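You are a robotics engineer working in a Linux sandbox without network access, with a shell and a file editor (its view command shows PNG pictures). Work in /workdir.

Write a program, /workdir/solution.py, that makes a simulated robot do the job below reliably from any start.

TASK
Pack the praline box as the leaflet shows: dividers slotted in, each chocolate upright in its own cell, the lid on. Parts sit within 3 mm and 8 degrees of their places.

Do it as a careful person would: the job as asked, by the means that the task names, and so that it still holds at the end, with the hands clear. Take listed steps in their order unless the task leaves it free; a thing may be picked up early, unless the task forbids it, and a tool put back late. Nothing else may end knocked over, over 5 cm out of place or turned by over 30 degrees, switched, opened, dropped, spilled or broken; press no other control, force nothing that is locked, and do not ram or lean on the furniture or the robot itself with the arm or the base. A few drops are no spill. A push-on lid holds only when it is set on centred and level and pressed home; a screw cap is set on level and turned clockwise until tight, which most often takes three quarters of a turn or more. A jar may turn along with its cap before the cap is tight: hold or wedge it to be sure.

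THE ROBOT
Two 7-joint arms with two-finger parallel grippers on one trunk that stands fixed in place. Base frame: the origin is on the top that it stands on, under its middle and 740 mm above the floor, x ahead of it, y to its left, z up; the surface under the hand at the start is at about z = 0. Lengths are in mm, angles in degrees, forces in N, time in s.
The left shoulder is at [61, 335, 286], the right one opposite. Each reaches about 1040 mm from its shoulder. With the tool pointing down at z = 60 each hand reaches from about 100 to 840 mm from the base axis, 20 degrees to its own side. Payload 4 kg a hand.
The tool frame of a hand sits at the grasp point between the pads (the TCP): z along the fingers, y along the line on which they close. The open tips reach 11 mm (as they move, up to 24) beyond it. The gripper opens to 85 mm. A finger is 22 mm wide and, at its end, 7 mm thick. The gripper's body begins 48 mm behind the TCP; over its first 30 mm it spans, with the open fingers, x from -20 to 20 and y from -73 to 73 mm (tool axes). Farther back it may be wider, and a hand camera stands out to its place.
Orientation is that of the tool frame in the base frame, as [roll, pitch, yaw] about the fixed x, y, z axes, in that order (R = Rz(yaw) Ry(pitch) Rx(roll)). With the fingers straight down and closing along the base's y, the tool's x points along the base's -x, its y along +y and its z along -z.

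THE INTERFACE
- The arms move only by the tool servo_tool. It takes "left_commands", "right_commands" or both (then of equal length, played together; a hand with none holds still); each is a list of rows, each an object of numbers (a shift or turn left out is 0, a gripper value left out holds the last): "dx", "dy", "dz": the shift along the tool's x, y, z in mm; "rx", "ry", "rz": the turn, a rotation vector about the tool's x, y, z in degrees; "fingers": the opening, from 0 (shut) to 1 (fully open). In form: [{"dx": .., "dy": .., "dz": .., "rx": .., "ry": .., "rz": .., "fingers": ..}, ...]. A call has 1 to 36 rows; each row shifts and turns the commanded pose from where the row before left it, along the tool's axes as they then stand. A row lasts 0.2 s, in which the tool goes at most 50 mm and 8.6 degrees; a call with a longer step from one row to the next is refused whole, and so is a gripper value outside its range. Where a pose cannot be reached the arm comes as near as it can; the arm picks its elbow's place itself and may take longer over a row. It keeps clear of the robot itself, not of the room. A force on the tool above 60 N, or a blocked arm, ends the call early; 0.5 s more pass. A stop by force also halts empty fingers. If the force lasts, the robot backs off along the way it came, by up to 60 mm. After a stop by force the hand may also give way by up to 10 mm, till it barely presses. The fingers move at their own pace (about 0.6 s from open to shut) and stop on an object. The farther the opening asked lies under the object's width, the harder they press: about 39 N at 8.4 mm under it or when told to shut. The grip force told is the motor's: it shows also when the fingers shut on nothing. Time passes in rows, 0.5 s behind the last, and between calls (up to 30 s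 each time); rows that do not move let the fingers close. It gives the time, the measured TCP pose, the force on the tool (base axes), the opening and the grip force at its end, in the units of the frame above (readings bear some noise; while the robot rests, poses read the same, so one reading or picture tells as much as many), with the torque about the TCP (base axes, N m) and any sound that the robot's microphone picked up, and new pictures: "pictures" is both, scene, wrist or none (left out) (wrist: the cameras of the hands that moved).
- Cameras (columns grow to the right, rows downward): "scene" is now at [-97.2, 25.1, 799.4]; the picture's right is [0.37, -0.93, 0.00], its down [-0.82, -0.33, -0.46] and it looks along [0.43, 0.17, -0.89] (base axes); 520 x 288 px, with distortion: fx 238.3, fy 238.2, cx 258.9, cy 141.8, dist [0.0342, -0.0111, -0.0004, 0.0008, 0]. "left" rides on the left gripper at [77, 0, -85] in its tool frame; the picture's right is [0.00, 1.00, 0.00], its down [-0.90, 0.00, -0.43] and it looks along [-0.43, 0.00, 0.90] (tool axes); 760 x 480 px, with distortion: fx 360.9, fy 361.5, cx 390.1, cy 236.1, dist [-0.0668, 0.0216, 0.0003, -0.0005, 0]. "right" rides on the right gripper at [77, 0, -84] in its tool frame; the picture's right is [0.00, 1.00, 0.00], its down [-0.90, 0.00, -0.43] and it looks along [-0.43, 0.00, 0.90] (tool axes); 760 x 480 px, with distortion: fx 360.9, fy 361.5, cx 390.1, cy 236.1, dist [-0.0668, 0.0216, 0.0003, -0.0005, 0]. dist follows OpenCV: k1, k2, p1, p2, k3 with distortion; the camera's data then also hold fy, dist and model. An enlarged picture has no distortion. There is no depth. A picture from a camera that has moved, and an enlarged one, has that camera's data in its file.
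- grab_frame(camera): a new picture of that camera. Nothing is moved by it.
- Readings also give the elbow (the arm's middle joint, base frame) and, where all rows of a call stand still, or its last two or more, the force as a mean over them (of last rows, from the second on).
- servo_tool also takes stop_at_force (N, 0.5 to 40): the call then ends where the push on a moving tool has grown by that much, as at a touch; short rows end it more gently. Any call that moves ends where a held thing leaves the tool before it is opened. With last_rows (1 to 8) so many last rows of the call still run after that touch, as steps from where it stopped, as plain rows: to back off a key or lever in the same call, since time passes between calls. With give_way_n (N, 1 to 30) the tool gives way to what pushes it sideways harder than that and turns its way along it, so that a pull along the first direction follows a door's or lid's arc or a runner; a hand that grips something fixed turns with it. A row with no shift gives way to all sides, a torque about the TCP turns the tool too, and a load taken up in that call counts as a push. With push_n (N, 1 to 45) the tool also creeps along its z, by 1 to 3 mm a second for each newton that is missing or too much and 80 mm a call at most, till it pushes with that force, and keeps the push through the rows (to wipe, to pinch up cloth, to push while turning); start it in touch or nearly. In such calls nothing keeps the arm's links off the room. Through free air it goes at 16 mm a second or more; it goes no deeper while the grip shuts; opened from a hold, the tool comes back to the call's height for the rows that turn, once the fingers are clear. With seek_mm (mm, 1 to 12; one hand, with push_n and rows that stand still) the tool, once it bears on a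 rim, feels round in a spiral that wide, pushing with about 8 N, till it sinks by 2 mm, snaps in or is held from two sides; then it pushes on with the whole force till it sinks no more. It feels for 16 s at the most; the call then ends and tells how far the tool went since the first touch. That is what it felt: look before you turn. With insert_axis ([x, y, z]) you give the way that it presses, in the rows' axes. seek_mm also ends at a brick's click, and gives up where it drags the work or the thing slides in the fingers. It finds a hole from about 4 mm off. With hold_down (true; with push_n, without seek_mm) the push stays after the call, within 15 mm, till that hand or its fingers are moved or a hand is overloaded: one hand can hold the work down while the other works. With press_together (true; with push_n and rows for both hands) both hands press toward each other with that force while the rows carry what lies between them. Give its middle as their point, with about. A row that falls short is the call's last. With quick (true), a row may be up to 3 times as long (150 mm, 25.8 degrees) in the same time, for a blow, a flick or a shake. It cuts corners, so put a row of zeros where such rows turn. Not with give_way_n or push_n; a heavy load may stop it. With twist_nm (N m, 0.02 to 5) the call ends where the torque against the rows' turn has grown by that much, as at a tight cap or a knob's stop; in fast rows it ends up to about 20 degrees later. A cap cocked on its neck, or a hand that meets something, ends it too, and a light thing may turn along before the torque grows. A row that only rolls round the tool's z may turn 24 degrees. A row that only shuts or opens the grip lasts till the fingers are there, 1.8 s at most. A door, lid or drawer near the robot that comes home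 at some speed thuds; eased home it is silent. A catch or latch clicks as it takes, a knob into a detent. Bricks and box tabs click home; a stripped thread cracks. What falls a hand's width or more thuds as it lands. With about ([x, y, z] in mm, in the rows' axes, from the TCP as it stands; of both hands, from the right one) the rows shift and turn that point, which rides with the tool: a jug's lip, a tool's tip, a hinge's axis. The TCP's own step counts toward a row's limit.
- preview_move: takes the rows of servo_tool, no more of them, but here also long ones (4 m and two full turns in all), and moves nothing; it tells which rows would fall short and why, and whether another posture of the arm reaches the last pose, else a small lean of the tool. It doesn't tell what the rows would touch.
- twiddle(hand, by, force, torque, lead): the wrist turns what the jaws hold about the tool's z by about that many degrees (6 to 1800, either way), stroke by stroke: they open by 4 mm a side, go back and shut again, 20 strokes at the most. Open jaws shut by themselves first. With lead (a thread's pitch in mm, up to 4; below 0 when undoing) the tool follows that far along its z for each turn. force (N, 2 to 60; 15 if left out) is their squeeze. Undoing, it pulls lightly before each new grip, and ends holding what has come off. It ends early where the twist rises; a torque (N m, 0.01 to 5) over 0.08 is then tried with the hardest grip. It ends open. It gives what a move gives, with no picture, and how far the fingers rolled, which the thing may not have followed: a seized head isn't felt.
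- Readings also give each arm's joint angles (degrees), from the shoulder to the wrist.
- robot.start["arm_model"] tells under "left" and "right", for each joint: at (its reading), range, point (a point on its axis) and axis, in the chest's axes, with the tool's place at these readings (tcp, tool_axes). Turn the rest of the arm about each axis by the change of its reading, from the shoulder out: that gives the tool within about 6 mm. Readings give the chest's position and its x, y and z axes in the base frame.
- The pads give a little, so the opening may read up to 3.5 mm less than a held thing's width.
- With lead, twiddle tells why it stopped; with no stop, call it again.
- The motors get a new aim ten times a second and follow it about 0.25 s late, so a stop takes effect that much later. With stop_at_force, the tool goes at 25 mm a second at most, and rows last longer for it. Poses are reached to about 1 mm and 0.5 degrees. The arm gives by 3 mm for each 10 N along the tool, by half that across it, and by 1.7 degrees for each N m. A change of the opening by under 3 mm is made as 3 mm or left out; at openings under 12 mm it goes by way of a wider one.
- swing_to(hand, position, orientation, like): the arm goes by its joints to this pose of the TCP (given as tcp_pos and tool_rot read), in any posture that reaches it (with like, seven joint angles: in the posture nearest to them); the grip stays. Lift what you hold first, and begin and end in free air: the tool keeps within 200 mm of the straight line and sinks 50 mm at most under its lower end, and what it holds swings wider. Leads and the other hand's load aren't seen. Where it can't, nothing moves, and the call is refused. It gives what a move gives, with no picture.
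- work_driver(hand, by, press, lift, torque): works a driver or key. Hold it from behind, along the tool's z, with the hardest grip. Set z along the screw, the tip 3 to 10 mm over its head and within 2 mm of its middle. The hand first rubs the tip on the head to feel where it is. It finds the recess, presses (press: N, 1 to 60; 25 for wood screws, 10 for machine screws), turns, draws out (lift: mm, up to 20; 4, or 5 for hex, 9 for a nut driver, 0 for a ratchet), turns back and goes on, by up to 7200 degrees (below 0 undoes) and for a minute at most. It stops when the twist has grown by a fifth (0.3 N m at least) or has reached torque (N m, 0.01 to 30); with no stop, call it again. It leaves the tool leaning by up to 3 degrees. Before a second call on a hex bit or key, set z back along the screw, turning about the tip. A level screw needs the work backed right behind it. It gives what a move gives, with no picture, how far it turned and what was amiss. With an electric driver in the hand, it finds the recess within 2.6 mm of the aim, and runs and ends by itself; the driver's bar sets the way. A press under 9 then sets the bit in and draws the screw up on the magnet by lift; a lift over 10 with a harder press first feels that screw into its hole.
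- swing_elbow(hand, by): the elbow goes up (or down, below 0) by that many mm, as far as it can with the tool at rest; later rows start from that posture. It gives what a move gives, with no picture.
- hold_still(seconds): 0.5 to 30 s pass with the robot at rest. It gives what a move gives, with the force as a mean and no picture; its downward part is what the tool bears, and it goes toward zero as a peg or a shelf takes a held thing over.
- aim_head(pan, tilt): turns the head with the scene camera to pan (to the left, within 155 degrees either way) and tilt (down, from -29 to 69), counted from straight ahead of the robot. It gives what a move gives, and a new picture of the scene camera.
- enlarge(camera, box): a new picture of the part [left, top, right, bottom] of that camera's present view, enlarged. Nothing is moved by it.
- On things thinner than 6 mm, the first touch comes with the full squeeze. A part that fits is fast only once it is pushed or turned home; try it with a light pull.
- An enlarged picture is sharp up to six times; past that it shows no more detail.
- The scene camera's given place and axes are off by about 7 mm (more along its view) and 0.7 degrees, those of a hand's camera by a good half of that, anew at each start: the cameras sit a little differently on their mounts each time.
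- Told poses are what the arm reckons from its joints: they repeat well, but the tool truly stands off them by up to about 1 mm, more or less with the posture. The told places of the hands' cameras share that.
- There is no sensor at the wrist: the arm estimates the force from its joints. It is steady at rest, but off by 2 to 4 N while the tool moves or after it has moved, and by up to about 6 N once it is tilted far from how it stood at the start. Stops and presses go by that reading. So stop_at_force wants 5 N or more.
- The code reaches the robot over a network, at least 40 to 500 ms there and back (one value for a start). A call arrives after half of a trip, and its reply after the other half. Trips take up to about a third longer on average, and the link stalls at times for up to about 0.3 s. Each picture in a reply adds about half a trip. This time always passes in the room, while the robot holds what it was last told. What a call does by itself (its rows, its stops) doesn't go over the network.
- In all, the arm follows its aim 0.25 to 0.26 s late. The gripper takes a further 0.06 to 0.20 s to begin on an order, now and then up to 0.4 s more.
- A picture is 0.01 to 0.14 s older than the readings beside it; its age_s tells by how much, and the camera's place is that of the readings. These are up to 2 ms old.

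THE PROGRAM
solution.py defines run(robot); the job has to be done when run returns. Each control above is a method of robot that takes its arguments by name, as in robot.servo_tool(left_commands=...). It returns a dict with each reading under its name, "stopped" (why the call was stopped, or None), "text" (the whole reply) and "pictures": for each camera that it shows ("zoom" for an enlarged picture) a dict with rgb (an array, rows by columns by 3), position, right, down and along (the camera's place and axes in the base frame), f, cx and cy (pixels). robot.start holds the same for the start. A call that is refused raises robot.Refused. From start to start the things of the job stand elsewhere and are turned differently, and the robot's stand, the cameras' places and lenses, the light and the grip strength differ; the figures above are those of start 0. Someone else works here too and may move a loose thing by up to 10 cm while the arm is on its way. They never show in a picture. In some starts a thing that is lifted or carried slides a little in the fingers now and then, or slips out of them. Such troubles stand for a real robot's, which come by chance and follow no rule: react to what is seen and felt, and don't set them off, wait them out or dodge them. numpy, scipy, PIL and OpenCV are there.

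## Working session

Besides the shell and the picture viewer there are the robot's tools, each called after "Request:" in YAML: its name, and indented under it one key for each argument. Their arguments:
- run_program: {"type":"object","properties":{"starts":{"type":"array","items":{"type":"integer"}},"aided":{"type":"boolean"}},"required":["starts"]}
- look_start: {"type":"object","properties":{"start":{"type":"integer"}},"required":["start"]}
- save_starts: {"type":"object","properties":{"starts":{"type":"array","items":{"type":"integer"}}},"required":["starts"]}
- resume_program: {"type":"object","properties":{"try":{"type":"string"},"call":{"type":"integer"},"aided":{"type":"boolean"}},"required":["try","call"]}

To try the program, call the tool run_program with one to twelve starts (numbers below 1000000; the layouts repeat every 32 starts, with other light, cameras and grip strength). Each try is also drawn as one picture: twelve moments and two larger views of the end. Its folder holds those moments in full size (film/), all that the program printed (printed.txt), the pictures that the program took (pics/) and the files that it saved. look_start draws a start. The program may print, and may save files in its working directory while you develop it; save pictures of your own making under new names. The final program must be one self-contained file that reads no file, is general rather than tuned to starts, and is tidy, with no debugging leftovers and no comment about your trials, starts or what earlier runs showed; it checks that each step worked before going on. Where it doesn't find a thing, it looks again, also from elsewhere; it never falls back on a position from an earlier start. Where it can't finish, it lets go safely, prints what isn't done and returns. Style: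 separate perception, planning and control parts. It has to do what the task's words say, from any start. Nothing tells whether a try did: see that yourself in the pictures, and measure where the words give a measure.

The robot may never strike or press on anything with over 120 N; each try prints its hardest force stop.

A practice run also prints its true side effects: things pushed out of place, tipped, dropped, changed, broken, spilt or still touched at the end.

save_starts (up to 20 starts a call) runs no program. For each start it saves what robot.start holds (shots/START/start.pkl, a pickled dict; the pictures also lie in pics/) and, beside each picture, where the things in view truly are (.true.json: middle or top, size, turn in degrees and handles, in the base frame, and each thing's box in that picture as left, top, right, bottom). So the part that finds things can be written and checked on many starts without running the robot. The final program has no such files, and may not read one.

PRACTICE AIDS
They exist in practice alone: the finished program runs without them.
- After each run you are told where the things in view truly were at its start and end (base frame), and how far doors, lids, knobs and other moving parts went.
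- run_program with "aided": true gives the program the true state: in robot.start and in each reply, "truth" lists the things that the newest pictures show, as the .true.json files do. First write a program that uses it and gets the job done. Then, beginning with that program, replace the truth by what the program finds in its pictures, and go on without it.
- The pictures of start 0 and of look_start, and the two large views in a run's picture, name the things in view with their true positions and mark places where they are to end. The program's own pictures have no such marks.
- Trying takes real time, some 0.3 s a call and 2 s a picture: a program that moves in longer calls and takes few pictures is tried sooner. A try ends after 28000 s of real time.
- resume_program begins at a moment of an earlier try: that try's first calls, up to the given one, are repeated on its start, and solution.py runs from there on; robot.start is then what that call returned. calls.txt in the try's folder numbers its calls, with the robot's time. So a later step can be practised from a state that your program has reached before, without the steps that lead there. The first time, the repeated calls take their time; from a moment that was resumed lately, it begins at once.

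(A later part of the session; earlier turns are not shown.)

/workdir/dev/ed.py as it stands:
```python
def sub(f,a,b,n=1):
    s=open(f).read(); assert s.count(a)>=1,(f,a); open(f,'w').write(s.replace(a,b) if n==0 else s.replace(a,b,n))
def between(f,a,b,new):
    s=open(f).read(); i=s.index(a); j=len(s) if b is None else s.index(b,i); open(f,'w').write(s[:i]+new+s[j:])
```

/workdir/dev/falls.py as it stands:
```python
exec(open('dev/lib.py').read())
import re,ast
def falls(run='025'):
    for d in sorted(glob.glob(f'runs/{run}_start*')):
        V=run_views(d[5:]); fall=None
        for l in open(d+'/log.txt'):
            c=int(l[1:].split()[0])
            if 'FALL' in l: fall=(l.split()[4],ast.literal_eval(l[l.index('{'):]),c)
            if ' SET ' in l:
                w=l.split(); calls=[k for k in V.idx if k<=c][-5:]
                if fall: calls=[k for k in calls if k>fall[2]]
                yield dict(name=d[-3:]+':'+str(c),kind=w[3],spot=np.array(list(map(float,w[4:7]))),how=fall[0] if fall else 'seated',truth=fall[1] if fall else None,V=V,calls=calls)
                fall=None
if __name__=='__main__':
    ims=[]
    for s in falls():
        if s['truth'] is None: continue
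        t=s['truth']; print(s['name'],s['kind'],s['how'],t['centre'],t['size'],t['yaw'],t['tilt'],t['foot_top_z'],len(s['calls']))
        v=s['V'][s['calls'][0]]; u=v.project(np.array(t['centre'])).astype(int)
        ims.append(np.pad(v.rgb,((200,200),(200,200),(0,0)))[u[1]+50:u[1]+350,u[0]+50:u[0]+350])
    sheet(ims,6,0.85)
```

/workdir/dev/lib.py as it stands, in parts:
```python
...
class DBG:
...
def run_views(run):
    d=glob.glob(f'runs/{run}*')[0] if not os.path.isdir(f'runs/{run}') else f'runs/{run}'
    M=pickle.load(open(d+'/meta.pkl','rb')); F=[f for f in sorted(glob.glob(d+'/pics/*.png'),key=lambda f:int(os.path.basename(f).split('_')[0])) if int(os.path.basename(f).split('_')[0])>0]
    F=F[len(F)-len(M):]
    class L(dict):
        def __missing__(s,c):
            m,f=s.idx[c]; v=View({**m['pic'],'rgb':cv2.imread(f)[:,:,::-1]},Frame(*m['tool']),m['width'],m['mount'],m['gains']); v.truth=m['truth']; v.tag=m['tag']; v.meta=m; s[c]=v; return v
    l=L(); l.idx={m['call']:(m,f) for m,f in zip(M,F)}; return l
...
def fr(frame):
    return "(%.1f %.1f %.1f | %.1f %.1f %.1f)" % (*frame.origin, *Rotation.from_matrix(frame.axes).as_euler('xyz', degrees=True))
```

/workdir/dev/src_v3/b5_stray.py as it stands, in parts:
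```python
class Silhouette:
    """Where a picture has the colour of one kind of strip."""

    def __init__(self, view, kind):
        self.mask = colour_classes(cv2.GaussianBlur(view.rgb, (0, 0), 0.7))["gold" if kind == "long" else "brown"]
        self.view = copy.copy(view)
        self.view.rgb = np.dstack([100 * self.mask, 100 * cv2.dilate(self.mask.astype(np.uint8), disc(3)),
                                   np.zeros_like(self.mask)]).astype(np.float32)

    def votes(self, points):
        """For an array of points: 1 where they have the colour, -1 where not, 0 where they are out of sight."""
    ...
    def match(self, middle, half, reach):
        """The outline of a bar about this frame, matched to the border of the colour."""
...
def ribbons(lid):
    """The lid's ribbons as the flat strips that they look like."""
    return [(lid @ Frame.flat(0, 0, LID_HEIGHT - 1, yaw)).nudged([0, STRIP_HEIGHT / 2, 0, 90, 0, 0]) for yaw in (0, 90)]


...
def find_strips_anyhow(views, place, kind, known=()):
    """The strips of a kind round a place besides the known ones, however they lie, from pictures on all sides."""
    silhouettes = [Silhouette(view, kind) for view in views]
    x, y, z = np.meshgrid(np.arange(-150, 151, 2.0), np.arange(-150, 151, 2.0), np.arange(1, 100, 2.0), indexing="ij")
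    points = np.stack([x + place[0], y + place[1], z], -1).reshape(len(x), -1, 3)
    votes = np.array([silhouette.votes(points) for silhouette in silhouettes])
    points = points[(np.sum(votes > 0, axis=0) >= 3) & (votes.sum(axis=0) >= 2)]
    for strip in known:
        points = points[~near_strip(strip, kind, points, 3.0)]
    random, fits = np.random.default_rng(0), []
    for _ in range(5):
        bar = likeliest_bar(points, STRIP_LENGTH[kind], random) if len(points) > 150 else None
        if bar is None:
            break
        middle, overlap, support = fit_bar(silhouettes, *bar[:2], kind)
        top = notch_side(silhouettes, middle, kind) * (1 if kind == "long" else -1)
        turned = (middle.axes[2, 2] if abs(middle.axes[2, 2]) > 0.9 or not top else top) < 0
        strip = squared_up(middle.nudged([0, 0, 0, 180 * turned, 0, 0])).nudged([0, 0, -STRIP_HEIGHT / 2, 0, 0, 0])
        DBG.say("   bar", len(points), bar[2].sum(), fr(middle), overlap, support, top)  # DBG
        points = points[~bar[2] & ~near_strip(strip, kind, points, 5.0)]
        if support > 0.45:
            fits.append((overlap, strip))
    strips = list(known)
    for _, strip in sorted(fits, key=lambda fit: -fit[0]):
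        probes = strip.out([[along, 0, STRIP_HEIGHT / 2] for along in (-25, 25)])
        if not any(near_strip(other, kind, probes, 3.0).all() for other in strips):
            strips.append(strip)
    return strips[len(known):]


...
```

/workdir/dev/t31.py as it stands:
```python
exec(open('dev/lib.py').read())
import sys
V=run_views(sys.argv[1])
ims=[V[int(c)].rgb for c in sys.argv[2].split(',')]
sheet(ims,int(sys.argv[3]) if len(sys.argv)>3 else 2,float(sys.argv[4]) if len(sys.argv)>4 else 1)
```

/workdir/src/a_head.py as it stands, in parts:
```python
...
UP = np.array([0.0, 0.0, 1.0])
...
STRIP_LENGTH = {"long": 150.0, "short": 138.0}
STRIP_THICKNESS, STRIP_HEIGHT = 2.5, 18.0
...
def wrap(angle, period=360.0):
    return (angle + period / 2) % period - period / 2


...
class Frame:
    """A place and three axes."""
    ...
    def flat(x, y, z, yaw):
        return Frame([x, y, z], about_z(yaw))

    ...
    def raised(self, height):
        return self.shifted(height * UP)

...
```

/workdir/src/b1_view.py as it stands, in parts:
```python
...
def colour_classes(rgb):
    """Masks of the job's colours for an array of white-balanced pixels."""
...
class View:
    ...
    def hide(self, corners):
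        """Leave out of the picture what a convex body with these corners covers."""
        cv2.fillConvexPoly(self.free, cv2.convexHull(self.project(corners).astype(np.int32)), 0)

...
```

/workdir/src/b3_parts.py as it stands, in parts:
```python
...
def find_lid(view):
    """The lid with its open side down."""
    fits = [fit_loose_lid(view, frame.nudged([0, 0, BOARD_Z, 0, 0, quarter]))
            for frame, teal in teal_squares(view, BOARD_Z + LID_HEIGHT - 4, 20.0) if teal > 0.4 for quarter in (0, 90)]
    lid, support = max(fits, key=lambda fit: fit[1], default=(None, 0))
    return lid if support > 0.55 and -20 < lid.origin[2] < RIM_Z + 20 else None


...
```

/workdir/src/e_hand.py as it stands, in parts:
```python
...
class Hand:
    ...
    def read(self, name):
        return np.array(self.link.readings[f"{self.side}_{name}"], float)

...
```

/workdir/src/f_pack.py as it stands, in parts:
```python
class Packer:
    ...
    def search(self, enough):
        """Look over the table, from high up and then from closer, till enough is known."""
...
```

View /workdir/v/a.png

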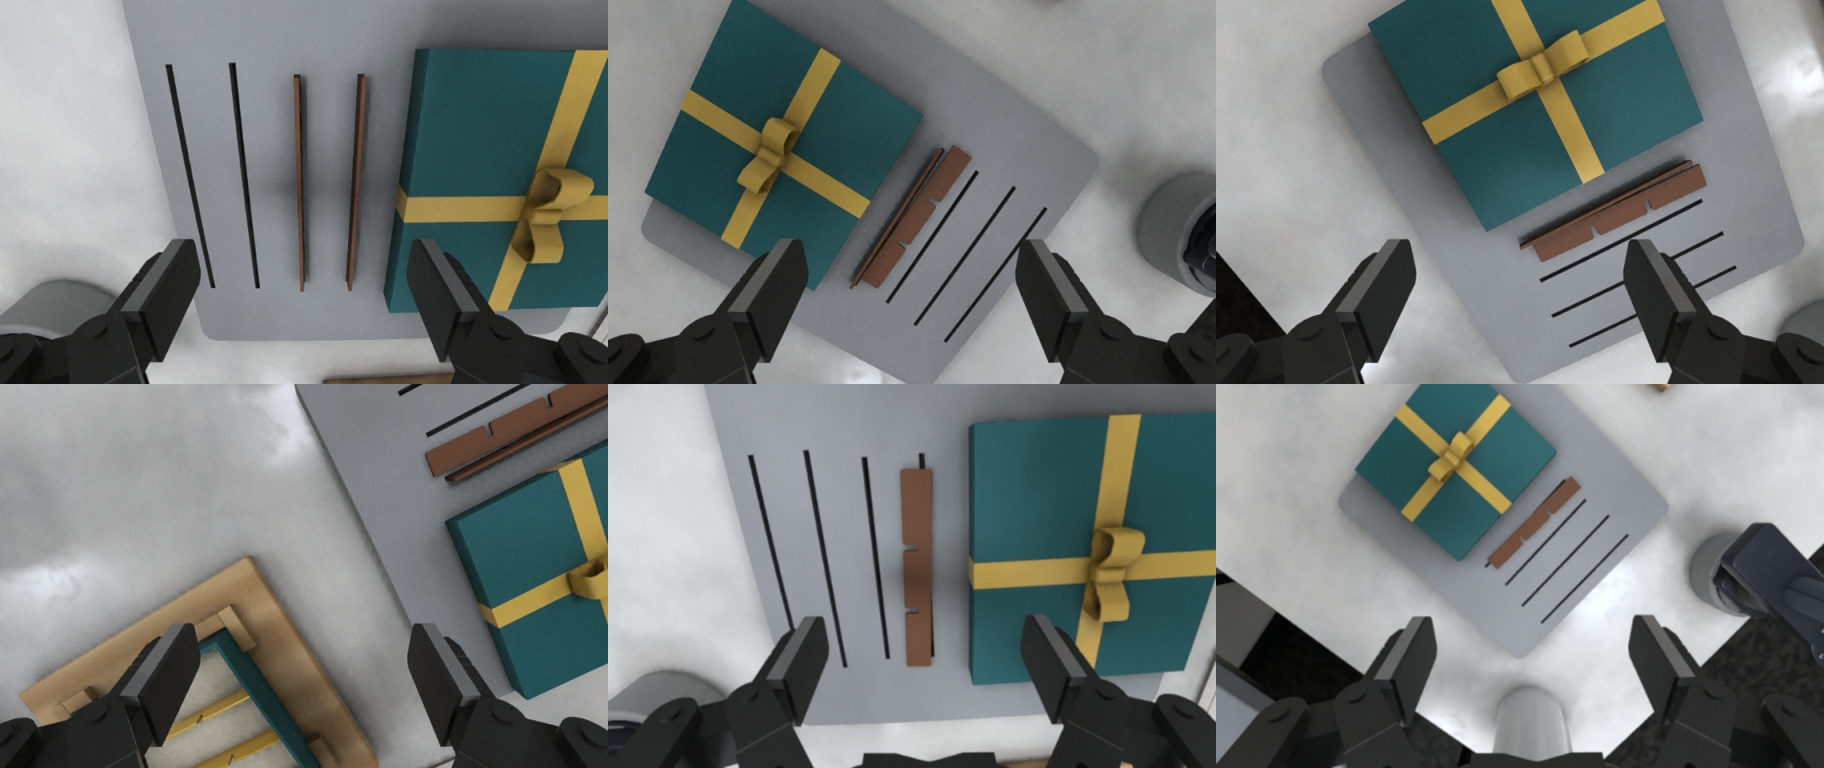

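```bash
cd /workdir; grep -n "" runs/030_start188/log.txt | sed -n '/\[1[12][0-9] /,/\[17[0-9] /p' | cut -c1-170 | head -50; echo; grep -B8 -A12 "SETBACK" runs/030_start186/log.txt | cut -c1-170;  echo; grep -B5 -A8 "SETBACK" runs/030_start184/log.txt | cut -c1-170; echo; grep -B5 -A8 "SETBACK" runs/030_start187/log.txt | cut -c1-170
```

```text
54:[112 176]   box (0.2 -0.7 0.0 | 0.0 0.0 -0.0) 1.0 0.97 
55:[112 176]    ends -1.82 -2.8
56:[112 176]   held (-1.8 1.8 0.0 | 0.0 0.0 0.0) 0 2.4 
57:[115 180]   box (0.2 0.0 0.0 | 0.0 0.0 0.0) 1.0 0.9 
58:[115 180]   held (-0.0 -0.2 0.0 | 0.0 0.0 0.0) 0 2.4 
59:[115 180]   in along -0.02 lat 0.18 -0.18 z 44.8 pitch 0.10 [-1.4  0.2 -0.1]
60:[117 184]   down along -0.12 lat 0.76 0.36 z 21.8 pitch 0.10 [-1.2  0.3  2.4]
61:[120 189] lag right [1.56 0.25] []
62:[124 192]   box (-0.2 0.4 0.0 | 0.0 0.0 0.0) 0.97 0.97 
63:[124 192]   box (-0.2 -0.9 0.0 | 0.0 0.0 -0.0) 0.99 0.87 
64:[124 192] END short  
65:[124 192]    lifts [-0.36 -1.87  2.29  0.95] [ 0.58 -1.44  2.37  0.68]
66:[124 192] plan short right 0.13 [ 0.    0.   11.65] 94.35 15.0 0.0
67:[126 194]   box (0.2 0.7 0.0 | 0.0 0.0 0.0) 1.0 1.0 
68:[128 197]   part (300.2 371.2 13.0 | 0.0 0.0 94.4) 
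69:[130 201]   touch (3.8 0.4 -11.9 | -0.5 0.3 -0.3) [ 0.9 -0.6  1.1]
70:[130 201] SETBACK short divider the fingers met something
71:[134 206] plan short right 0.24 [ 0.    0.   11.65] -85.77 -15.0 0.0
72:[136 210]   box (0.4 -0.2 0.0 | 0.0 0.0 0.1) 1.0 0.97 
73:[138 213]   part (300.3 373.3 13.0 | 0.0 0.0 -85.5) 
74:[140 216]   touch (-3.7 -0.7 -11.8 | -0.1 0.1 -0.2) [ 0.1 -0.8  1.2]
75:[140 216] SETBACK short divider the fingers met something
76:[144 224] plan short right 0.32 [ 0.   0.  14.3] 94.08 30.0 0.0
77:[146 227]   box (-0.7 -0.1 0.0 | 0.0 0.0 -0.2) 1.0 0.99 
78:[149 232]   part (300.3 371.4 13.0 | 0.0 0.0 94.4) 
79:[151 236]   touch (5.7 -0.3 -8.8 | -0.2 -0.1 0.0) [-0.3 -0.9  0.2]
80:[151 236] SETBACK short divider the fingers met something
81:[155 242] lag right [1.78 0.32] []
82:[158 252] lag right [3.58 0.41] []
83:[172 272] calib left 6 [-1.91  3.92  5.55 -0.2   0.29  0.08] (325.0 86.0 0.0 | 0.0 0.0 -0.0) 0.99

[208 357]   box (0.1 0.4 0.0 | 0.0 0.0 -0.0) 1.0 0.95 
[210 363]   part (237.6 -107.7 4.0 | 0.0 0.0 -150.0) 
[213 368]   grip 26.2 12.7 (0.1 -0.3 30.9 | 179.7 -0.1 -0.1) [-0.5  0.4 -0.1]
[215 374]   box (0.7 0.4 0.0 | 0.0 0.0 -0.0) 0.91 0.85 
[215 374]   over 26.2 12.7 (371.0 232.6 64.5 | 0.4 0.1 42.4) 
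[216 377]   down (-0.5 0.8 11.8 | 0.4 0.1 0.1) 26.2 [-0.4  1.2 -1.1]
[220 381]   box (-0.2 -0.5 0.0 | 0.0 0.0 0.0) 0.72 0.71 
[220 381] CELL white [1. 1.] [-0.08 -0.47] 0.85 white left 60.0 14.0 
[220 381] SETBACK white praline no arm reaches it
[225 389] plan white left 0.34 [0.   0.   7.96] 0.0 -5.0 -42.0
[227 391]   box (-0.3 0.3 0.0 | 0.0 0.0 -0.0) 1.0 0.98 
[229 394]   part (166.8 -95.7 4.0 | 0.0 0.0 0.0) 
[232 399]   grip 26.2 12.7 (2.2 -0.4 31.3 | -179.9 5.3 0.1) [ 0.2  0.4 -0.2]
[234 402]   box (0.2 -0.2 0.0 | 0.0 0.0 0.1) 0.96 0.79 
[234 402]   over 26.2 12.6 (282.8 135.5 64.2 | 0.2 0.0 -41.7) 
[235 405]   down (-0.5 -0.3 11.1 | 0.3 0.0 0.2) 26.2 [-1.   0.6  0.3]
[239 411]   box (-0.3 -0.4 0.0 | 0.0 0.0 0.0) 1.0 1.0 
[239 411] CELL white [-1. -1.] [-1.04 -1.62] 0.85 white left 60.0 14.0 
[239 411] plan cherry left 0.27 [0. 0. 7.] -150.0 0.0 42.0
[242 416]   box (0.2 0.5 0.0 | 0.0 0.0 -0.1) 1.0 0.98 
[244 422]   part (251.9 -28.9 4.0 | 0.0 0.0 -150.0) 

[198 362] lag left [2.67 0.78] []
[211 375] calib left 6 [-1.32  2.2   0.04  0.06 -0.21 -0.04] (324.0 -14.7 0.0 | 0.0 0.0 -0.0) 1.0
[211 375] plan pistachio left 0.42 [0.   0.   8.91] 60.0 -10.0 0.0
[213 383]   box (-0.1 -0.1 0.0 | 0.0 0.0 -0.0) 1.0 0.97 
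[216 391]   part (202.3 -385.2 4.0 | 0.0 0.0 60.0) 
[219 396] SETBACK pistachio praline the fingers closed on nothing
[221 398] lag left [1.59 0.33] []
[223 406] lag left [1.52 0.39] []
[225 407] plan pistachio left 0.48 [0.   0.   9.85] -90.0 15.0 0.0
[227 410]   box (0.2 0.0 0.0 | 0.0 0.0 0.0) 1.0 1.0 
[229 414]   part (272.4 -399.0 4.0 | 0.0 0.0 -90.0) 
[232 419]   grip 27.9 16.0 (-5.6 -0.1 33.0 | 180.0 -15.3 -0.2) [ 0.1 -0.7  1.6]
[234 423]   box (0.1 -0.2 0.0 | 0.0 0.0 -0.0) 1.0 0.1 
[234 423]   over 27.9 15.7 (367.6 -15.6 63.4 | 0.4 0.2 179.9) 

[223 366]   box (0.1 0.0 0.0 | 0.0 0.0 0.1) 1.0 1.0 
[223 366] CELL pistachio [-1.  0.] [1.21 2.47] 0.94 pistachio left 60.0 14.0 
[223 366] plan white left 0.27 [0. 0. 7.] -150.0 0.0 42.0
[225 368]   box (0.7 -0.1 0.0 | 0.0 0.0 -0.0) 0.98 0.97 
[227 375]   part (246.9 -139.5 4.0 | 0.0 0.0 -150.0) 
[230 379] SETBACK white praline the fingers closed on nothing
[235 387] plan white left 0.27 [0. 0. 7.] -90.0 0.0 42.0
[237 391]   box (-0.4 -0.2 0.0 | 0.0 0.0 -0.0) 1.0 1.0 
[238 396] lag left [1.6  0.14] []
[240 397]   part (295.1 -109.5 4.0 | 0.0 0.0 -90.0) 
[243 402]   grip 26.8 8.1 (0.2 0.2 29.5 | -179.9 -0.3 -0.3) [1.6 0.8 1.2]
[245 407]   box (0.5 1.1 0.0 | 0.0 0.0 0.0) 0.91 0.88 
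[245 407]   over 26.8 8.7 (372.1 181.4 62.7 | -0.2 0.2 41.5) 
[246 410]   down (-0.4 -1.7 12.7 | -0.3 0.3 -0.0) 26.8 [ 1.3 -0.3  3. ]
```

```bash
cd /workdir; grep -B3 -A26 "SLIP" runs/030_start182/log.txt | cut -c1-170;  echo; grep -B5 -A12 "SETBACK" runs/030_start170/log.txt | cut -c1-170
```

```text
[67 127]   box (0.1 0.3 0.0 | 0.0 0.0 -0.0) 0.99 0.99 
[69 131]   part (226.7 284.4 13.0 | 0.0 0.0 96.5) 
[72 136]   grip 2.4 26.4 (-2.6 0.3 32.3 | -179.9 -4.9 -0.0) [-1.3  1.6  0.3]
[74 139] SLIP [246.85 251.83  84.79] 0.0 25.6 stopped in row 4 (right hand): the held thing left the tool; the commanded pose is now the measured one 12
[74 139] SETBACK long divider it slipped out of the fingers
[82 149]   box (-0.6 -0.0 0.0 | 0.0 0.0 0.1) 1.0 0.97 
[82 149]   box (0.6 -0.3 0.0 | 0.0 0.0 -0.1) 1.0 0.81 
[82 149] END long  
[82 149]    lifts [inf inf inf inf] [inf inf inf inf]
[96 165]    bar 14904 2909 (396.5 296.9 38.5 | 73.0 -0.1 -83.3) 21228 0.49 0
[96 165]    bar 11899 2041 (371.0 308.1 68.0 | 20.2 64.0 -27.6) 2266 0.03 0
[96 165]    bar 9527 1012 (226.6 286.0 22.0 | 0.0 0.2 -83.5) 6725 0.75 0
[96 165]    bar 8509 2217 (389.1 302.6 41.4 | 60.2 -4.6 5.4) 28113 0.33 1
[96 165]    bar 5800 1147 (382.9 301.8 42.3 | 60.7 1.1 6.6) 26172 0.4 1
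[96 165] strays [246.85 251.83  25.  ] (226.6 286.0 13.0 | 0.0 0.2 -83.5)
[102 187] lag right [1.73 0.16] []
[113 201] strays [325.43 -15.11  25.  ]
[125 218]    bar 8898 1218 (226.9 283.6 21.4 | -0.0 0.1 -83.6) 4676 0.58 0
[125 218]    bar 7617 1892 (373.5 317.2 75.1 | 5.6 -43.6 31.8) 4086 0.08 1
[125 218]    bar 4811 1092 (361.7 300.5 22.1 | 137.9 73.7 14.6) -309 0.06 0
[125 218]    bar 3532 1307 (369.7 300.5 43.6 | -142.6 78.7 173.3) 6228 0.06 1
[125 218]    bar 2092 753 (358.4 317.7 79.8 | 2.4 -47.8 36.5) 2753 0.12 1
[125 218] strays [226.7  284.43  25.  ] (226.9 283.6 12.4 | 0.0 0.1 -83.6)
[125 218] plan long right 0.01 [0.   0.   9.76] 96.58 5.0 90.0
[127 227]   box (-0.2 0.3 0.0 | 0.0 0.0 -0.0) 1.0 0.95 
[129 230]   part (226.8 284.9 13.0 | 0.0 0.0 96.3) 
[132 236]   grip 2.4 26.4 (-2.2 0.1 32.5 | -179.9 -5.2 0.2) [ 0.1  1.3 -0.3]
[135 241]   box (0.2 -0.2 0.0 | 0.0 0.0 -0.0) 1.0 0.97 
[135 241]    ends -0.38 None
[135 241]   held (-0.4 0.5 -0.0 | 0.0 0.0 0.3) 0 2.4 

[76 142] plan long right 2.38 [-40.     0.    15.11] 77.81 35.0 -90.0
[78 148]   box (-0.4 0.5 0.0 | 0.0 0.0 0.1) 1.0 0.98 
[81 156]   part (160.8 326.5 13.0 | 0.0 0.0 78.5) 
[82 158] lag right [28.67  0.69] ['right hand out of reach, approached as far as the arm can']
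[83 160] SHORT right [28.67  0.69] None [ 89.3  38.4  10.1 108.4  69.1  -3.4 -75.6] [ 82.74  41.78   0.   108.94   0.     6.15  -3.61]
[83 160] SETBACK long divider the hand could not get down to it
[87 165] plan long right 3.47 [-49.    0.   14.3] 78.13 30.0 -90.0
[90 176]   box (-0.0 -0.1 0.0 | 0.0 0.0 -0.0) 1.0 1.0 
[93 185]   part (161.2 326.5 13.0 | 0.0 0.0 78.5) 
[96 190]   grip 2.4 33.0 (-60.2 -1.0 34.4 | 179.9 -30.0 -0.4) [ 2.7 -0.7 -1.2]
[99 198]   box (-0.3 -0.1 0.0 | 0.0 0.0 -0.1) 1.0 0.04 
[99 198]    ends None None
[99 198]   held (0.0 -1.8 -0.0 | 0.0 0.0 -0.0) 0 2.4 
[102 202]   box (-0.3 -0.1 0.0 | 0.0 0.0 0.0) 1.0 0.0 
[102 202]   held (-0.0 0.3 -0.0 | 0.0 0.0 -0.1) 0 2.4 
[102 202]   in along -0.16 lat -0.74 0.01 z 43.5 pitch -0.20 [ 1.2 -0.2  0.7]
[104 207]   down along 0.44 lat -1.51 -0.64 z 21.0 pitch -0.20 [ 0.6 -2.8  3.3]
[113 232]   box (-1.3 -1.2 0.0 | 0.0 0.0 -0.3) 1.0 0.97 
```

```bash
cd /workdir; sed -n 84,100p runs/030_start188/log.txt | cut -c1-170; python3 - <<'E'
exec(open('dev/lib.py').read())
V=run_views('030_start188')
print([(c,V.idx[c][0]['tag']) for c in V.idx if 100<c<190])
for c in V.idx:
    if c<190 and V.idx[c][0]['tag'] in('search','overview'):
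        l=find_lid(V[c]); print(c, l and fr(l))
E
python3 dev/t31.py 030_start188 128,138,149,134 2 1
```

```text
[172 272] plan short left 0.5 [ 0.    0.   12.56] 94.24 -20.0 0.0
[174 275]   box (-0.3 -0.3 0.0 | 0.0 0.0 0.0) 1.0 0.97 
[175 278] lag left [1.59 0.25] []
[177 280]   part (299.4 366.5 13.0 | 0.0 0.0 94.6) 
[180 284]   grip 2.4 35.2 (7.7 0.0 34.8 | 180.0 19.9 0.1) [ 0.2 -0.2  0.6]
[183 289]   box (-0.6 -0.3 0.0 | 0.0 0.0 -0.1) 1.0 0.17 
[183 289]    ends 1.87 None
[183 289]   held (1.9 0.2 -0.0 | 0.0 0.0 0.1) 0 2.4 
[186 292]   box (0.7 -0.3 0.0 | 0.0 0.0 0.1) 0.94 0.81 
[186 292]   held (-0.0 -0.1 0.0 | 0.0 0.0 0.1) 0 2.4 
[186 292]   in along -0.39 lat -0.02 0.12 z 44.1 pitch -0.00 [ 0.6 -1.2  0.1]
[188 296]   down along -0.49 lat -0.22 -0.08 z 22.0 pitch -0.00 [1.  0.6 1.5]
[193 302] lag left [1.9  0.34] []
[195 303]   box (0.1 0.5 0.0 | 0.0 0.0 -0.0) 1.0 1.0 
[195 303]   box (-0.0 -0.6 0.0 | 0.0 0.0 -0.0) 0.97 0.93 
[195 303] END short  
[195 303]    lifts [ 1.33  0.36  1.23 -0.15] [ 1.95  0.07  1.73 -0.16]
[(101, 'look_round'), (103, 'over_box'), (106, 'approach'), (112, 'over_box'), (115, 'insert_strip'), (122, 'look_round'), (124, 'look_round'), (126, 'over_box'), (128, 'approach'), (134, 'overview'), (136, 'over_box'), (138, 'approach'), (144, 'overview'), (146, 'over_box'), (149, 'approach'), (157, 'overview'), (161, 'calibrate'), (164, 'calibrate'), (166, 'calibrate'), (168, 'calibrate'), (170, 'calibrate'), (172, 'calibrate'), (174, 'over_box'), (177, 'approach'), (183, 'over_box'), (186, 'insert_strip')]
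9 None
12 None
15 None
18 None
21 None
25 (407.9 379.1 25.1 | 0.0 0.0 4.5)
28 None
134 (391.7 407.3 20.8 | 0.0 0.0 4.7)
144 (392.2 407.3 20.6 | 0.0 0.0 5.1)
157 (394.9 408.2 20.7 | 0.0 0.0 5.5)
```

View /workdir/v/a.png

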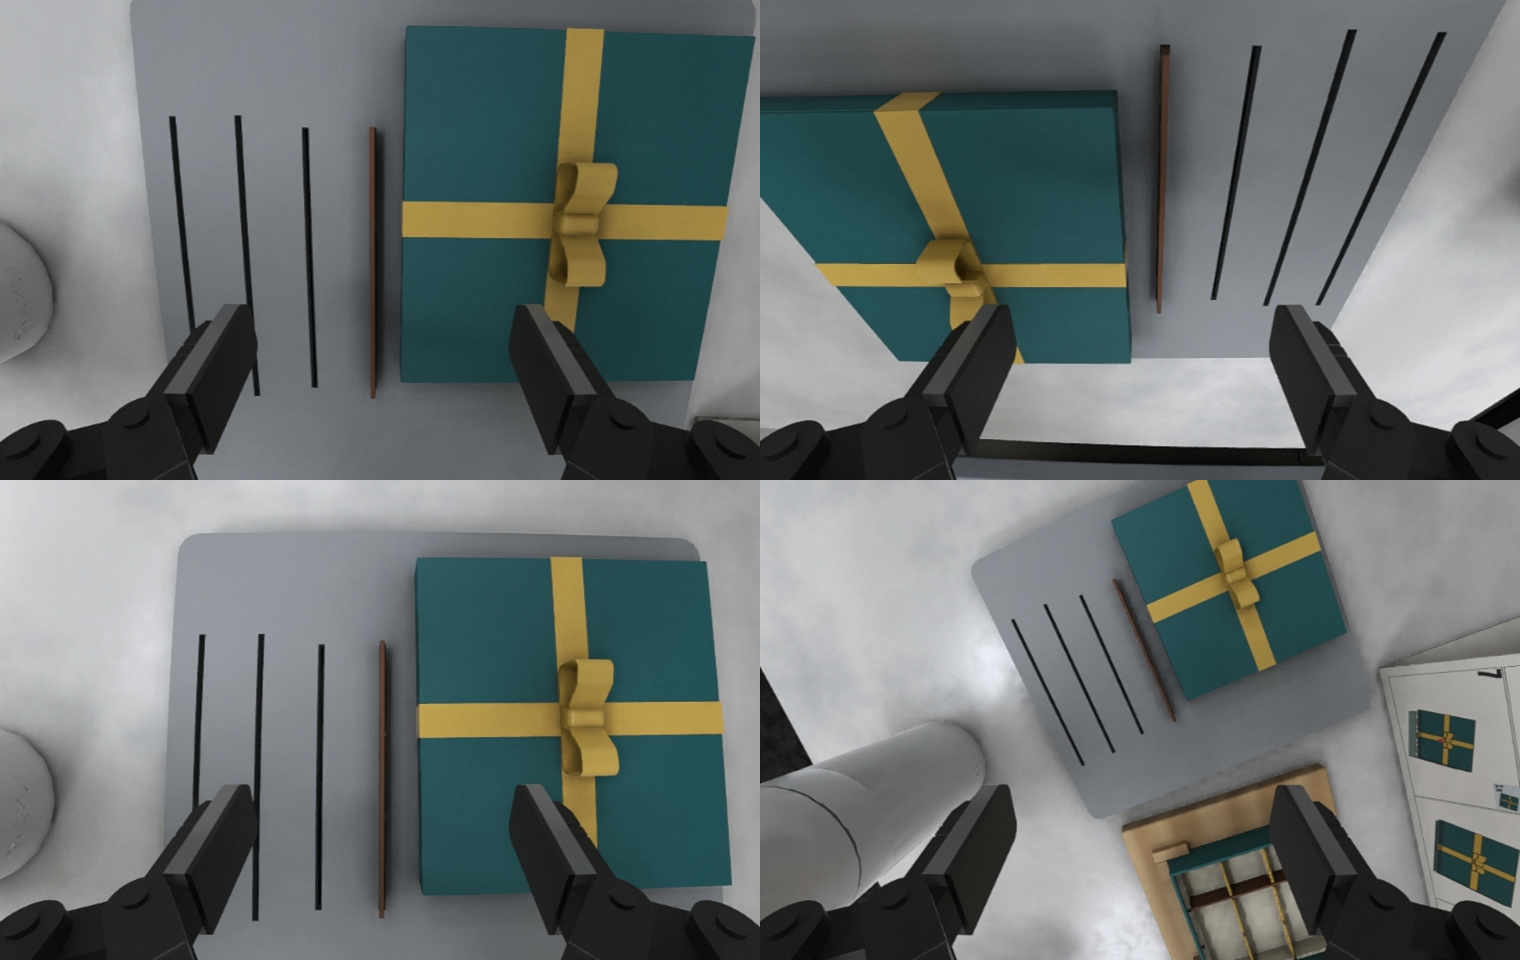

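```bash
cd /workdir; cat dev/t34.py; cat dev/mkres.py
```

```text
__name__='x'
exec(open('dev/falls.py').read())
import sys,time
verbose=len(sys.argv)>1
if not verbose: DBG.say=staticmethod(lambda *a:0)
ims=[]
for s in falls():
    if verbose and s['name'] not in sys.argv[1:]: continue
    vs=[s['V'][c] for c in s['calls']]; t0=time.time()
    found=find_strips_anyhow(vs,s['spot'],s['kind'])
    T={tuple(t['centre']):t for v in vs for t in v.truth if s['kind'] in t['name']}.values()
    out=[]
    for f in found:
        m=f.out([0,0,9]); t=min(T,key=lambda t:np.linalg.norm(t['centre']-m))
        out.append('%s d%.1f dy%.0f tilt %.0f/%d'%('*' if s['truth'] and np.linalg.norm(np.subtract(t['centre'],s['truth']['centre']))<8 else ' ',np.linalg.norm(t['centre']-m),wrap(f.yaw-t['yaw'],180),np.degrees(np.arccos(f.axes[2,2])),t['tilt']))
    print(s['name'],s['kind'],s['how'],len(vs),'%.0fs'%(time.time()-t0),' | '.join(out),'' if not s['truth'] or any('*' in o for o in out) else 'MISSED')
    if verbose:
        for v in vs:
            S=Silhouette(v,s['kind']); im=v.rgb.clip(0,255).astype(np.uint8); im[S.mask]=im[S.mask]//2+np.array([127,0,127],np.uint8)
            for f in found: m=f.nudged([0,0,9,0,0,0]); im=draw(v,m,[S.match(m,np.array([STRIP_LENGTH[s["kind"]],2.5,18])/2,2.5)],im)
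            ims.append(im)
if ims: sheet(ims,5 if len(ims)>6 else 3,0.42 if len(ims)>6 else .66)
"""usage: mkres.py RUN CALL -> dev/res_state.py with resumed(robot)"""
import sys,pickle,base64,re,numpy as np
run,call=sys.argv[1],int(sys.argv[2]); st=int(re.search(r'start(\d+)',run).group(1))
M=[m for m in pickle.load(open(f'runs/{run}/meta.pkl','rb')) if m['call']<=call]
try:
    S=pickle.load(open(f'runs/{run}/start.pkl','rb'))
except FileNotFoundError:
    S=pickle.load(open(f'shots/{st}/start.pkl','rb'))
state=dict(arm_model=S['arm_model'],mount={m['side']:m['mount'] for m in M},gains={m['side']:m['gains'] for m in M},side=M[-1]['side'])
T={}
for m in M:
    for t in m['truth'] or []: T[t['name']]=t
state['things']=T
open('dev/res_state.py','w').write(f'''import base64
STATE = pickle.loads(base64.b64decode({base64.b64encode(pickle.dumps(state))!r}))


def resumed(robot):
    robot.start["arm_model"] = STATE["arm_model"]
    DBG.calls = {call}
    p = Packer(robot)
    for side, hand in p.hands.items():
        hand.mount, hand.gains = STATE["mount"].get(side, np.zeros(6)), STATE["gains"].get(side)
        if hand.mount.any():
            p.calibrated.add(side)
    p.working = STATE["side"]
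    b = STATE["things"]["praline box"]
    p.set_box(Frame.flat(*b["centre"][:2], 0, wrap(b["yaw"] + 90, 180)))
    for name, t in STATE["things"].items():
        for kind in list(PROFILES) + ["long", "short", "lid"]:
            if kind in name and (kind == "lid" or not covers(p.box, Frame(t["centre"]))):
                z = TRAY_Z if kind in PROFILES else BOARD_Z if kind == "lid" else GROOVE_Z
                p.sightings.parts.append((kind, Frame.flat(*t["centre"][:2], z, t["yaw"] + (90 if kind == "lid" else 0)), 0.9))
    return p
''')
print({k:(v['centre'],v['yaw']) for k,v in T.items()})
```

```bash
cd /workdir; python3 - <<'E'
exec(open('dev/ed.py').read())
sub('src/b5_stray.py','''    def __init__(self, view, kind):
        self.mask = colour_classes(cv2.GaussianBlur(view.rgb, (0, 0), 0.7))["gold" if kind == "long" else "brown"]
        self.view = copy.copy(view)
''','''    def __init__(self, view, kind, known=()):
        self.mask = colour_classes(cv2.GaussianBlur(view.rgb, (0, 0), 0.7))["gold" if kind == "long" else "brown"]
        self.view = copy.copy(view)
        self.view.free = view.free.copy()
        for strip in known:
            self.view.hide(strip_corners(strip, kind, HIDE))
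''')
sub('src/b5_stray.py','''class Silhouette:
    """Where a picture has the colour of one kind of strip."""
''','''HIDE = 1.0
def strip_corners(strip, kind, margin=0.0):
    half = np.array([STRIP_LENGTH[kind], STRIP_THICKNESS, STRIP_HEIGHT]) / 2
    return strip.out(half * UP + (half + margin) * list(product((1, -1), repeat=3)))


class Silhouette:
    """Where a picture has the colour of one kind of strip; the known strips are left out of it."""
''')
sub('src/b5_stray.py','silhouettes = [Silhouette(view, kind) for view in views]','silhouettes = [Silhouette(view, kind, known if HIDE >= 0 else ()) for view in views]')
E
cat > dev/t43.py <<'E'
exec(open('dev/lib.py').read())
import sys,re
from multiprocessing import Pool
DBG.say=staticmethod(lambda *a:0)
def events():
    for d in sorted(glob.glob('runs/02[789]_*')+glob.glob('runs/030_start18[12]')):
        if not os.path.exists(d+'/log.txt'): continue
        kind=None;n=0
        for l in open(d+'/log.txt'):
            m=re.search(r'SETBACK (long|short)',l)
            if m: kind=m[1]
            m=re.match(r'\[(\d+) \d+\] strays \[(.*?)\]',l)
            if m: yield os.path.basename(d),int(m[1]),kind,np.array(m[2].split(),float)
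def job(e):
    global HIDE
    run,call,kind,place=e; V=run_views(run); cs=[c for c in V.idx if c<=call]; vs=[]
    for c in cs[::-1]:
        if V.idx[c][0]['tag']!='look_round' or len(vs)==7: break
        vs.append(V[c])
    if vs[0].truth is None:
        if '181' not in run or call>200: return None
        T=[dict(name='short',centre=np.array([242,126,22.]),yaw=-93,tilt=0),dict(name='short',centre=np.array([229,119,21.]),yaw=-94,tilt=90)]
    else: T=list({(t['name'],*t['centre']):t for v in vs for t in v.truth}.values())
    rnd=np.random.default_rng(call)
    def fra(t,dz,dy=0): return Frame.flat(*(t['centre']+rnd.normal(0,.6,3)),t['yaw']+dy).raised(dz)
    S=[t for t in T if kind in t['name']]
    fixed=[t for t in S if t['tilt']<2 and round(t['centre'][2]) in(22,31)]
    known=[fra(t,-9) for t in fixed]
    if kind=='long': known+=[r for t in T if 'lid' in t['name'] for r in ribbons(fra(t,-18,90))]
    loose=[t for t in S if not any(t is f for f in fixed)]
    out=[]
    for HIDE in map(float,sys.argv[1:]):
        F=[f for f in find_strips_anyhow(vs,place,kind,known)]
        o=[]
        for f in F:
            m=f.out([0,0,9])
            t=min(S,key=lambda t:np.linalg.norm(t['centre']-m)) if S else None
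            o.append('ghost' if t is None else 'd%.1f dy%.0f t%.0f/%d'%(np.linalg.norm(t['centre']-m),wrap(f.yaw-t['yaw'],180),np.degrees(np.arccos(f.axes[2,2])),t['tilt']))
        out.append(', '.join(o) or '-')
    return f'{run[2:3]}.{run[-3:]}:{call} {kind} n{len(loose)} k{len(known)} | '+' | '.join(out)
E=list(events()); seen=set(); E2=[]
for e in E:
    k=(e[0],tuple(e[3]))
    if k not in seen or '181' in e[0]: E2.append(e); seen.add(k)
with Pool(2) as p:
    for r in p.imap(job,E2):
        if r: print(r,flush=True)
E
time OMP_NUM_THREADS=1 timeout 570 python3 dev/t43.py -1 1
```

```text
8.131:135 short n1 k1 | d2.0 dy0 t0/2 | d2.0 dy0 t0/2
8.131:151 short n1 k1 | d1.2 dy0 t0/2 | d1.2 dy0 t0/2
8.131:168 short n0 k1 | - | -
8.131:208 short n1 k1 | d1.0 dy-0 t11/12 | d1.0 dy-0 t11/12
8.138:81 long n1 k3 | d1.5 dy-0 t90/92 | d1.5 dy-0 t90/92
8.138:170 long n0 k4 | - | -
8.138:187 long n0 k4 | - | -
8.150:81 long n1 k3 | d1.8 dy0 t90/89 | d1.8 dy0 t90/89
8.150:179 long n0 k4 | - | -
8.150:192 long n0 k4 | - | -
8.150:283 short n1 k1 | d2.2 dy-0 t0/0 | d2.1 dy-0 t0/0
8.150:337 short n0 k2 | - | -
8.150:351 short n0 k2 | - | -
8.150:387 short n1 k1 | d1.5 dy0 t90/90 | d1.6 dy0 t90/90
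8.151:152 long n1 k3 | d1.4 dy0 t90/90 | d1.4 dy0 t90/90
8.152:80 long n1 k3 | d1.5 dy0 t11/11 | d1.5 dy0 t11/11
8.152:133 long n0 k4 | - | -
8.152:165 long n0 k4 | - | -
8.152:234 long n1 k3 | d1.7 dy1 t90/90 | d1.7 dy1 t90/90
8.152:386 short n1 k1 | d1.9 dy-1 t90/91 | d1.9 dy-1 t90/91
8.153:106 long n1 k3 | d3.3 dy-0 t0/10 | d3.3 dy-0 t0/10
8.153:206 short n1 k1 | d0.9 dy0 t12/12 | d0.9 dy0 t12/12
9.138:85 long n1 k3 | d1.7 dy0 t90/92 | d1.7 dy0 t90/92
9.138:192 long n2 k2 | d1.8 dy-0 t65/68, d2.0 dy-0 t0/4 | d1.8 dy-0 t65/68, d2.0 dy-0 t0/4
9.138:266 long n1 k3 | d0.9 dy0 t12/11 | d0.9 dy0 t12/11
9.138:321 short n1 k1 | d1.0 dy0 t104/99 | d1.0 dy0 t104/99
9.138:555 short n1 k1 | d1.0 dy-0 t73/77 | d1.0 dy-0 t73/77
9.151:143 long n1 k3 | d0.6 dy0 t90/90 | d0.6 dy0 t90/90
9.151:240 short n1 k1 | d1.1 dy0 t90/90 | d1.1 dy0 t90/90
9.152:79 long n1 k3 | d1.5 dy0 t10/11 | d1.5 dy0 t10/11
9.152:133 long n1 k3 | d4.6 dy0 t126/90, d1.3 dy0 t90/90 | d1.3 dy0 t90/90
9.152:260 short n1 k1 | d2.0 dy-0 t0/1 | d2.0 dy-0 t0/1
9.154:85 long n1 k3 | d1.0 dy0 t76/84 | d1.1 dy0 t90/84
9.154:176 long n1 k3 | d0.7 dy-1 t110/105 | d0.7 dy-1 t110/105
9.154:269 short n2 k0 | d0.3 dy0 t4/4 | d0.3 dy0 t4/4
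9.154:326 short n1 k1 | d0.9 dy-0 t90/90 | d0.9 dy-0 t90/90
9.155:100 long n1 k3 | d1.1 dy-0 t90/92 | d1.1 dy-0 t90/92
9.155:192 long n1 k3 | d2.1 dy-0 t13/11 | d0.7 dy-0 t11/11
9.155:254 short n2 k0 | d0.7 dy0 t90/91, d0.7 dy1 t0/5 | d0.7 dy0 t90/91, d0.7 dy1 t0/5
9.155:435 short n1 k1 | d0.3 dy0 t12/12 | d0.3 dy0 t12/12
9.155:492 short n1 k1 | d0.8 dy-1 t90/89 | d0.8 dy-1 t90/89
9.156:94 long n1 k3 | d1.6 dy-0 t1/0 | d1.6 dy-0 t1/0
9.156:155 long n1 k3 | d2.6 dy-0 t10/11 | d2.6 dy-0 t9/11
9.156:255 short n1 k1 | d1.4 dy-0 t90/90 | d1.4 dy-0 t90/90
9.157:98 long n1 k3 | d0.9 dy-0 t11/11 | d0.9 dy-0 t11/11
9.157:156 short n1 k1 | d1.0 dy0 t12/12 | d1.0 dy0 t12/12
9.157:211 short n1 k1 | d1.4 dy-0 t12/12 | d1.4 dy-0 t12/12
9.158:130 short n1 k1 | d0.2 dy-0 t6/6 | d0.2 dy-0 t6/6
9.158:184 short n1 k1 | d0.9 dy-0 t90/90 | d0.9 dy-0 t90/90
0.181:131 short n1 k1 | d1.2 dy-0 t90/90, d11.2 dy2 t105/90 | d1.0 dy-0 t90/90
0.181:190 short n1 k1 | d4.3 dy2 t90/90 | d2.0 dy2 t90/90
real	2m41.632s
user	5m3.009s
sys	0m10.439s
```

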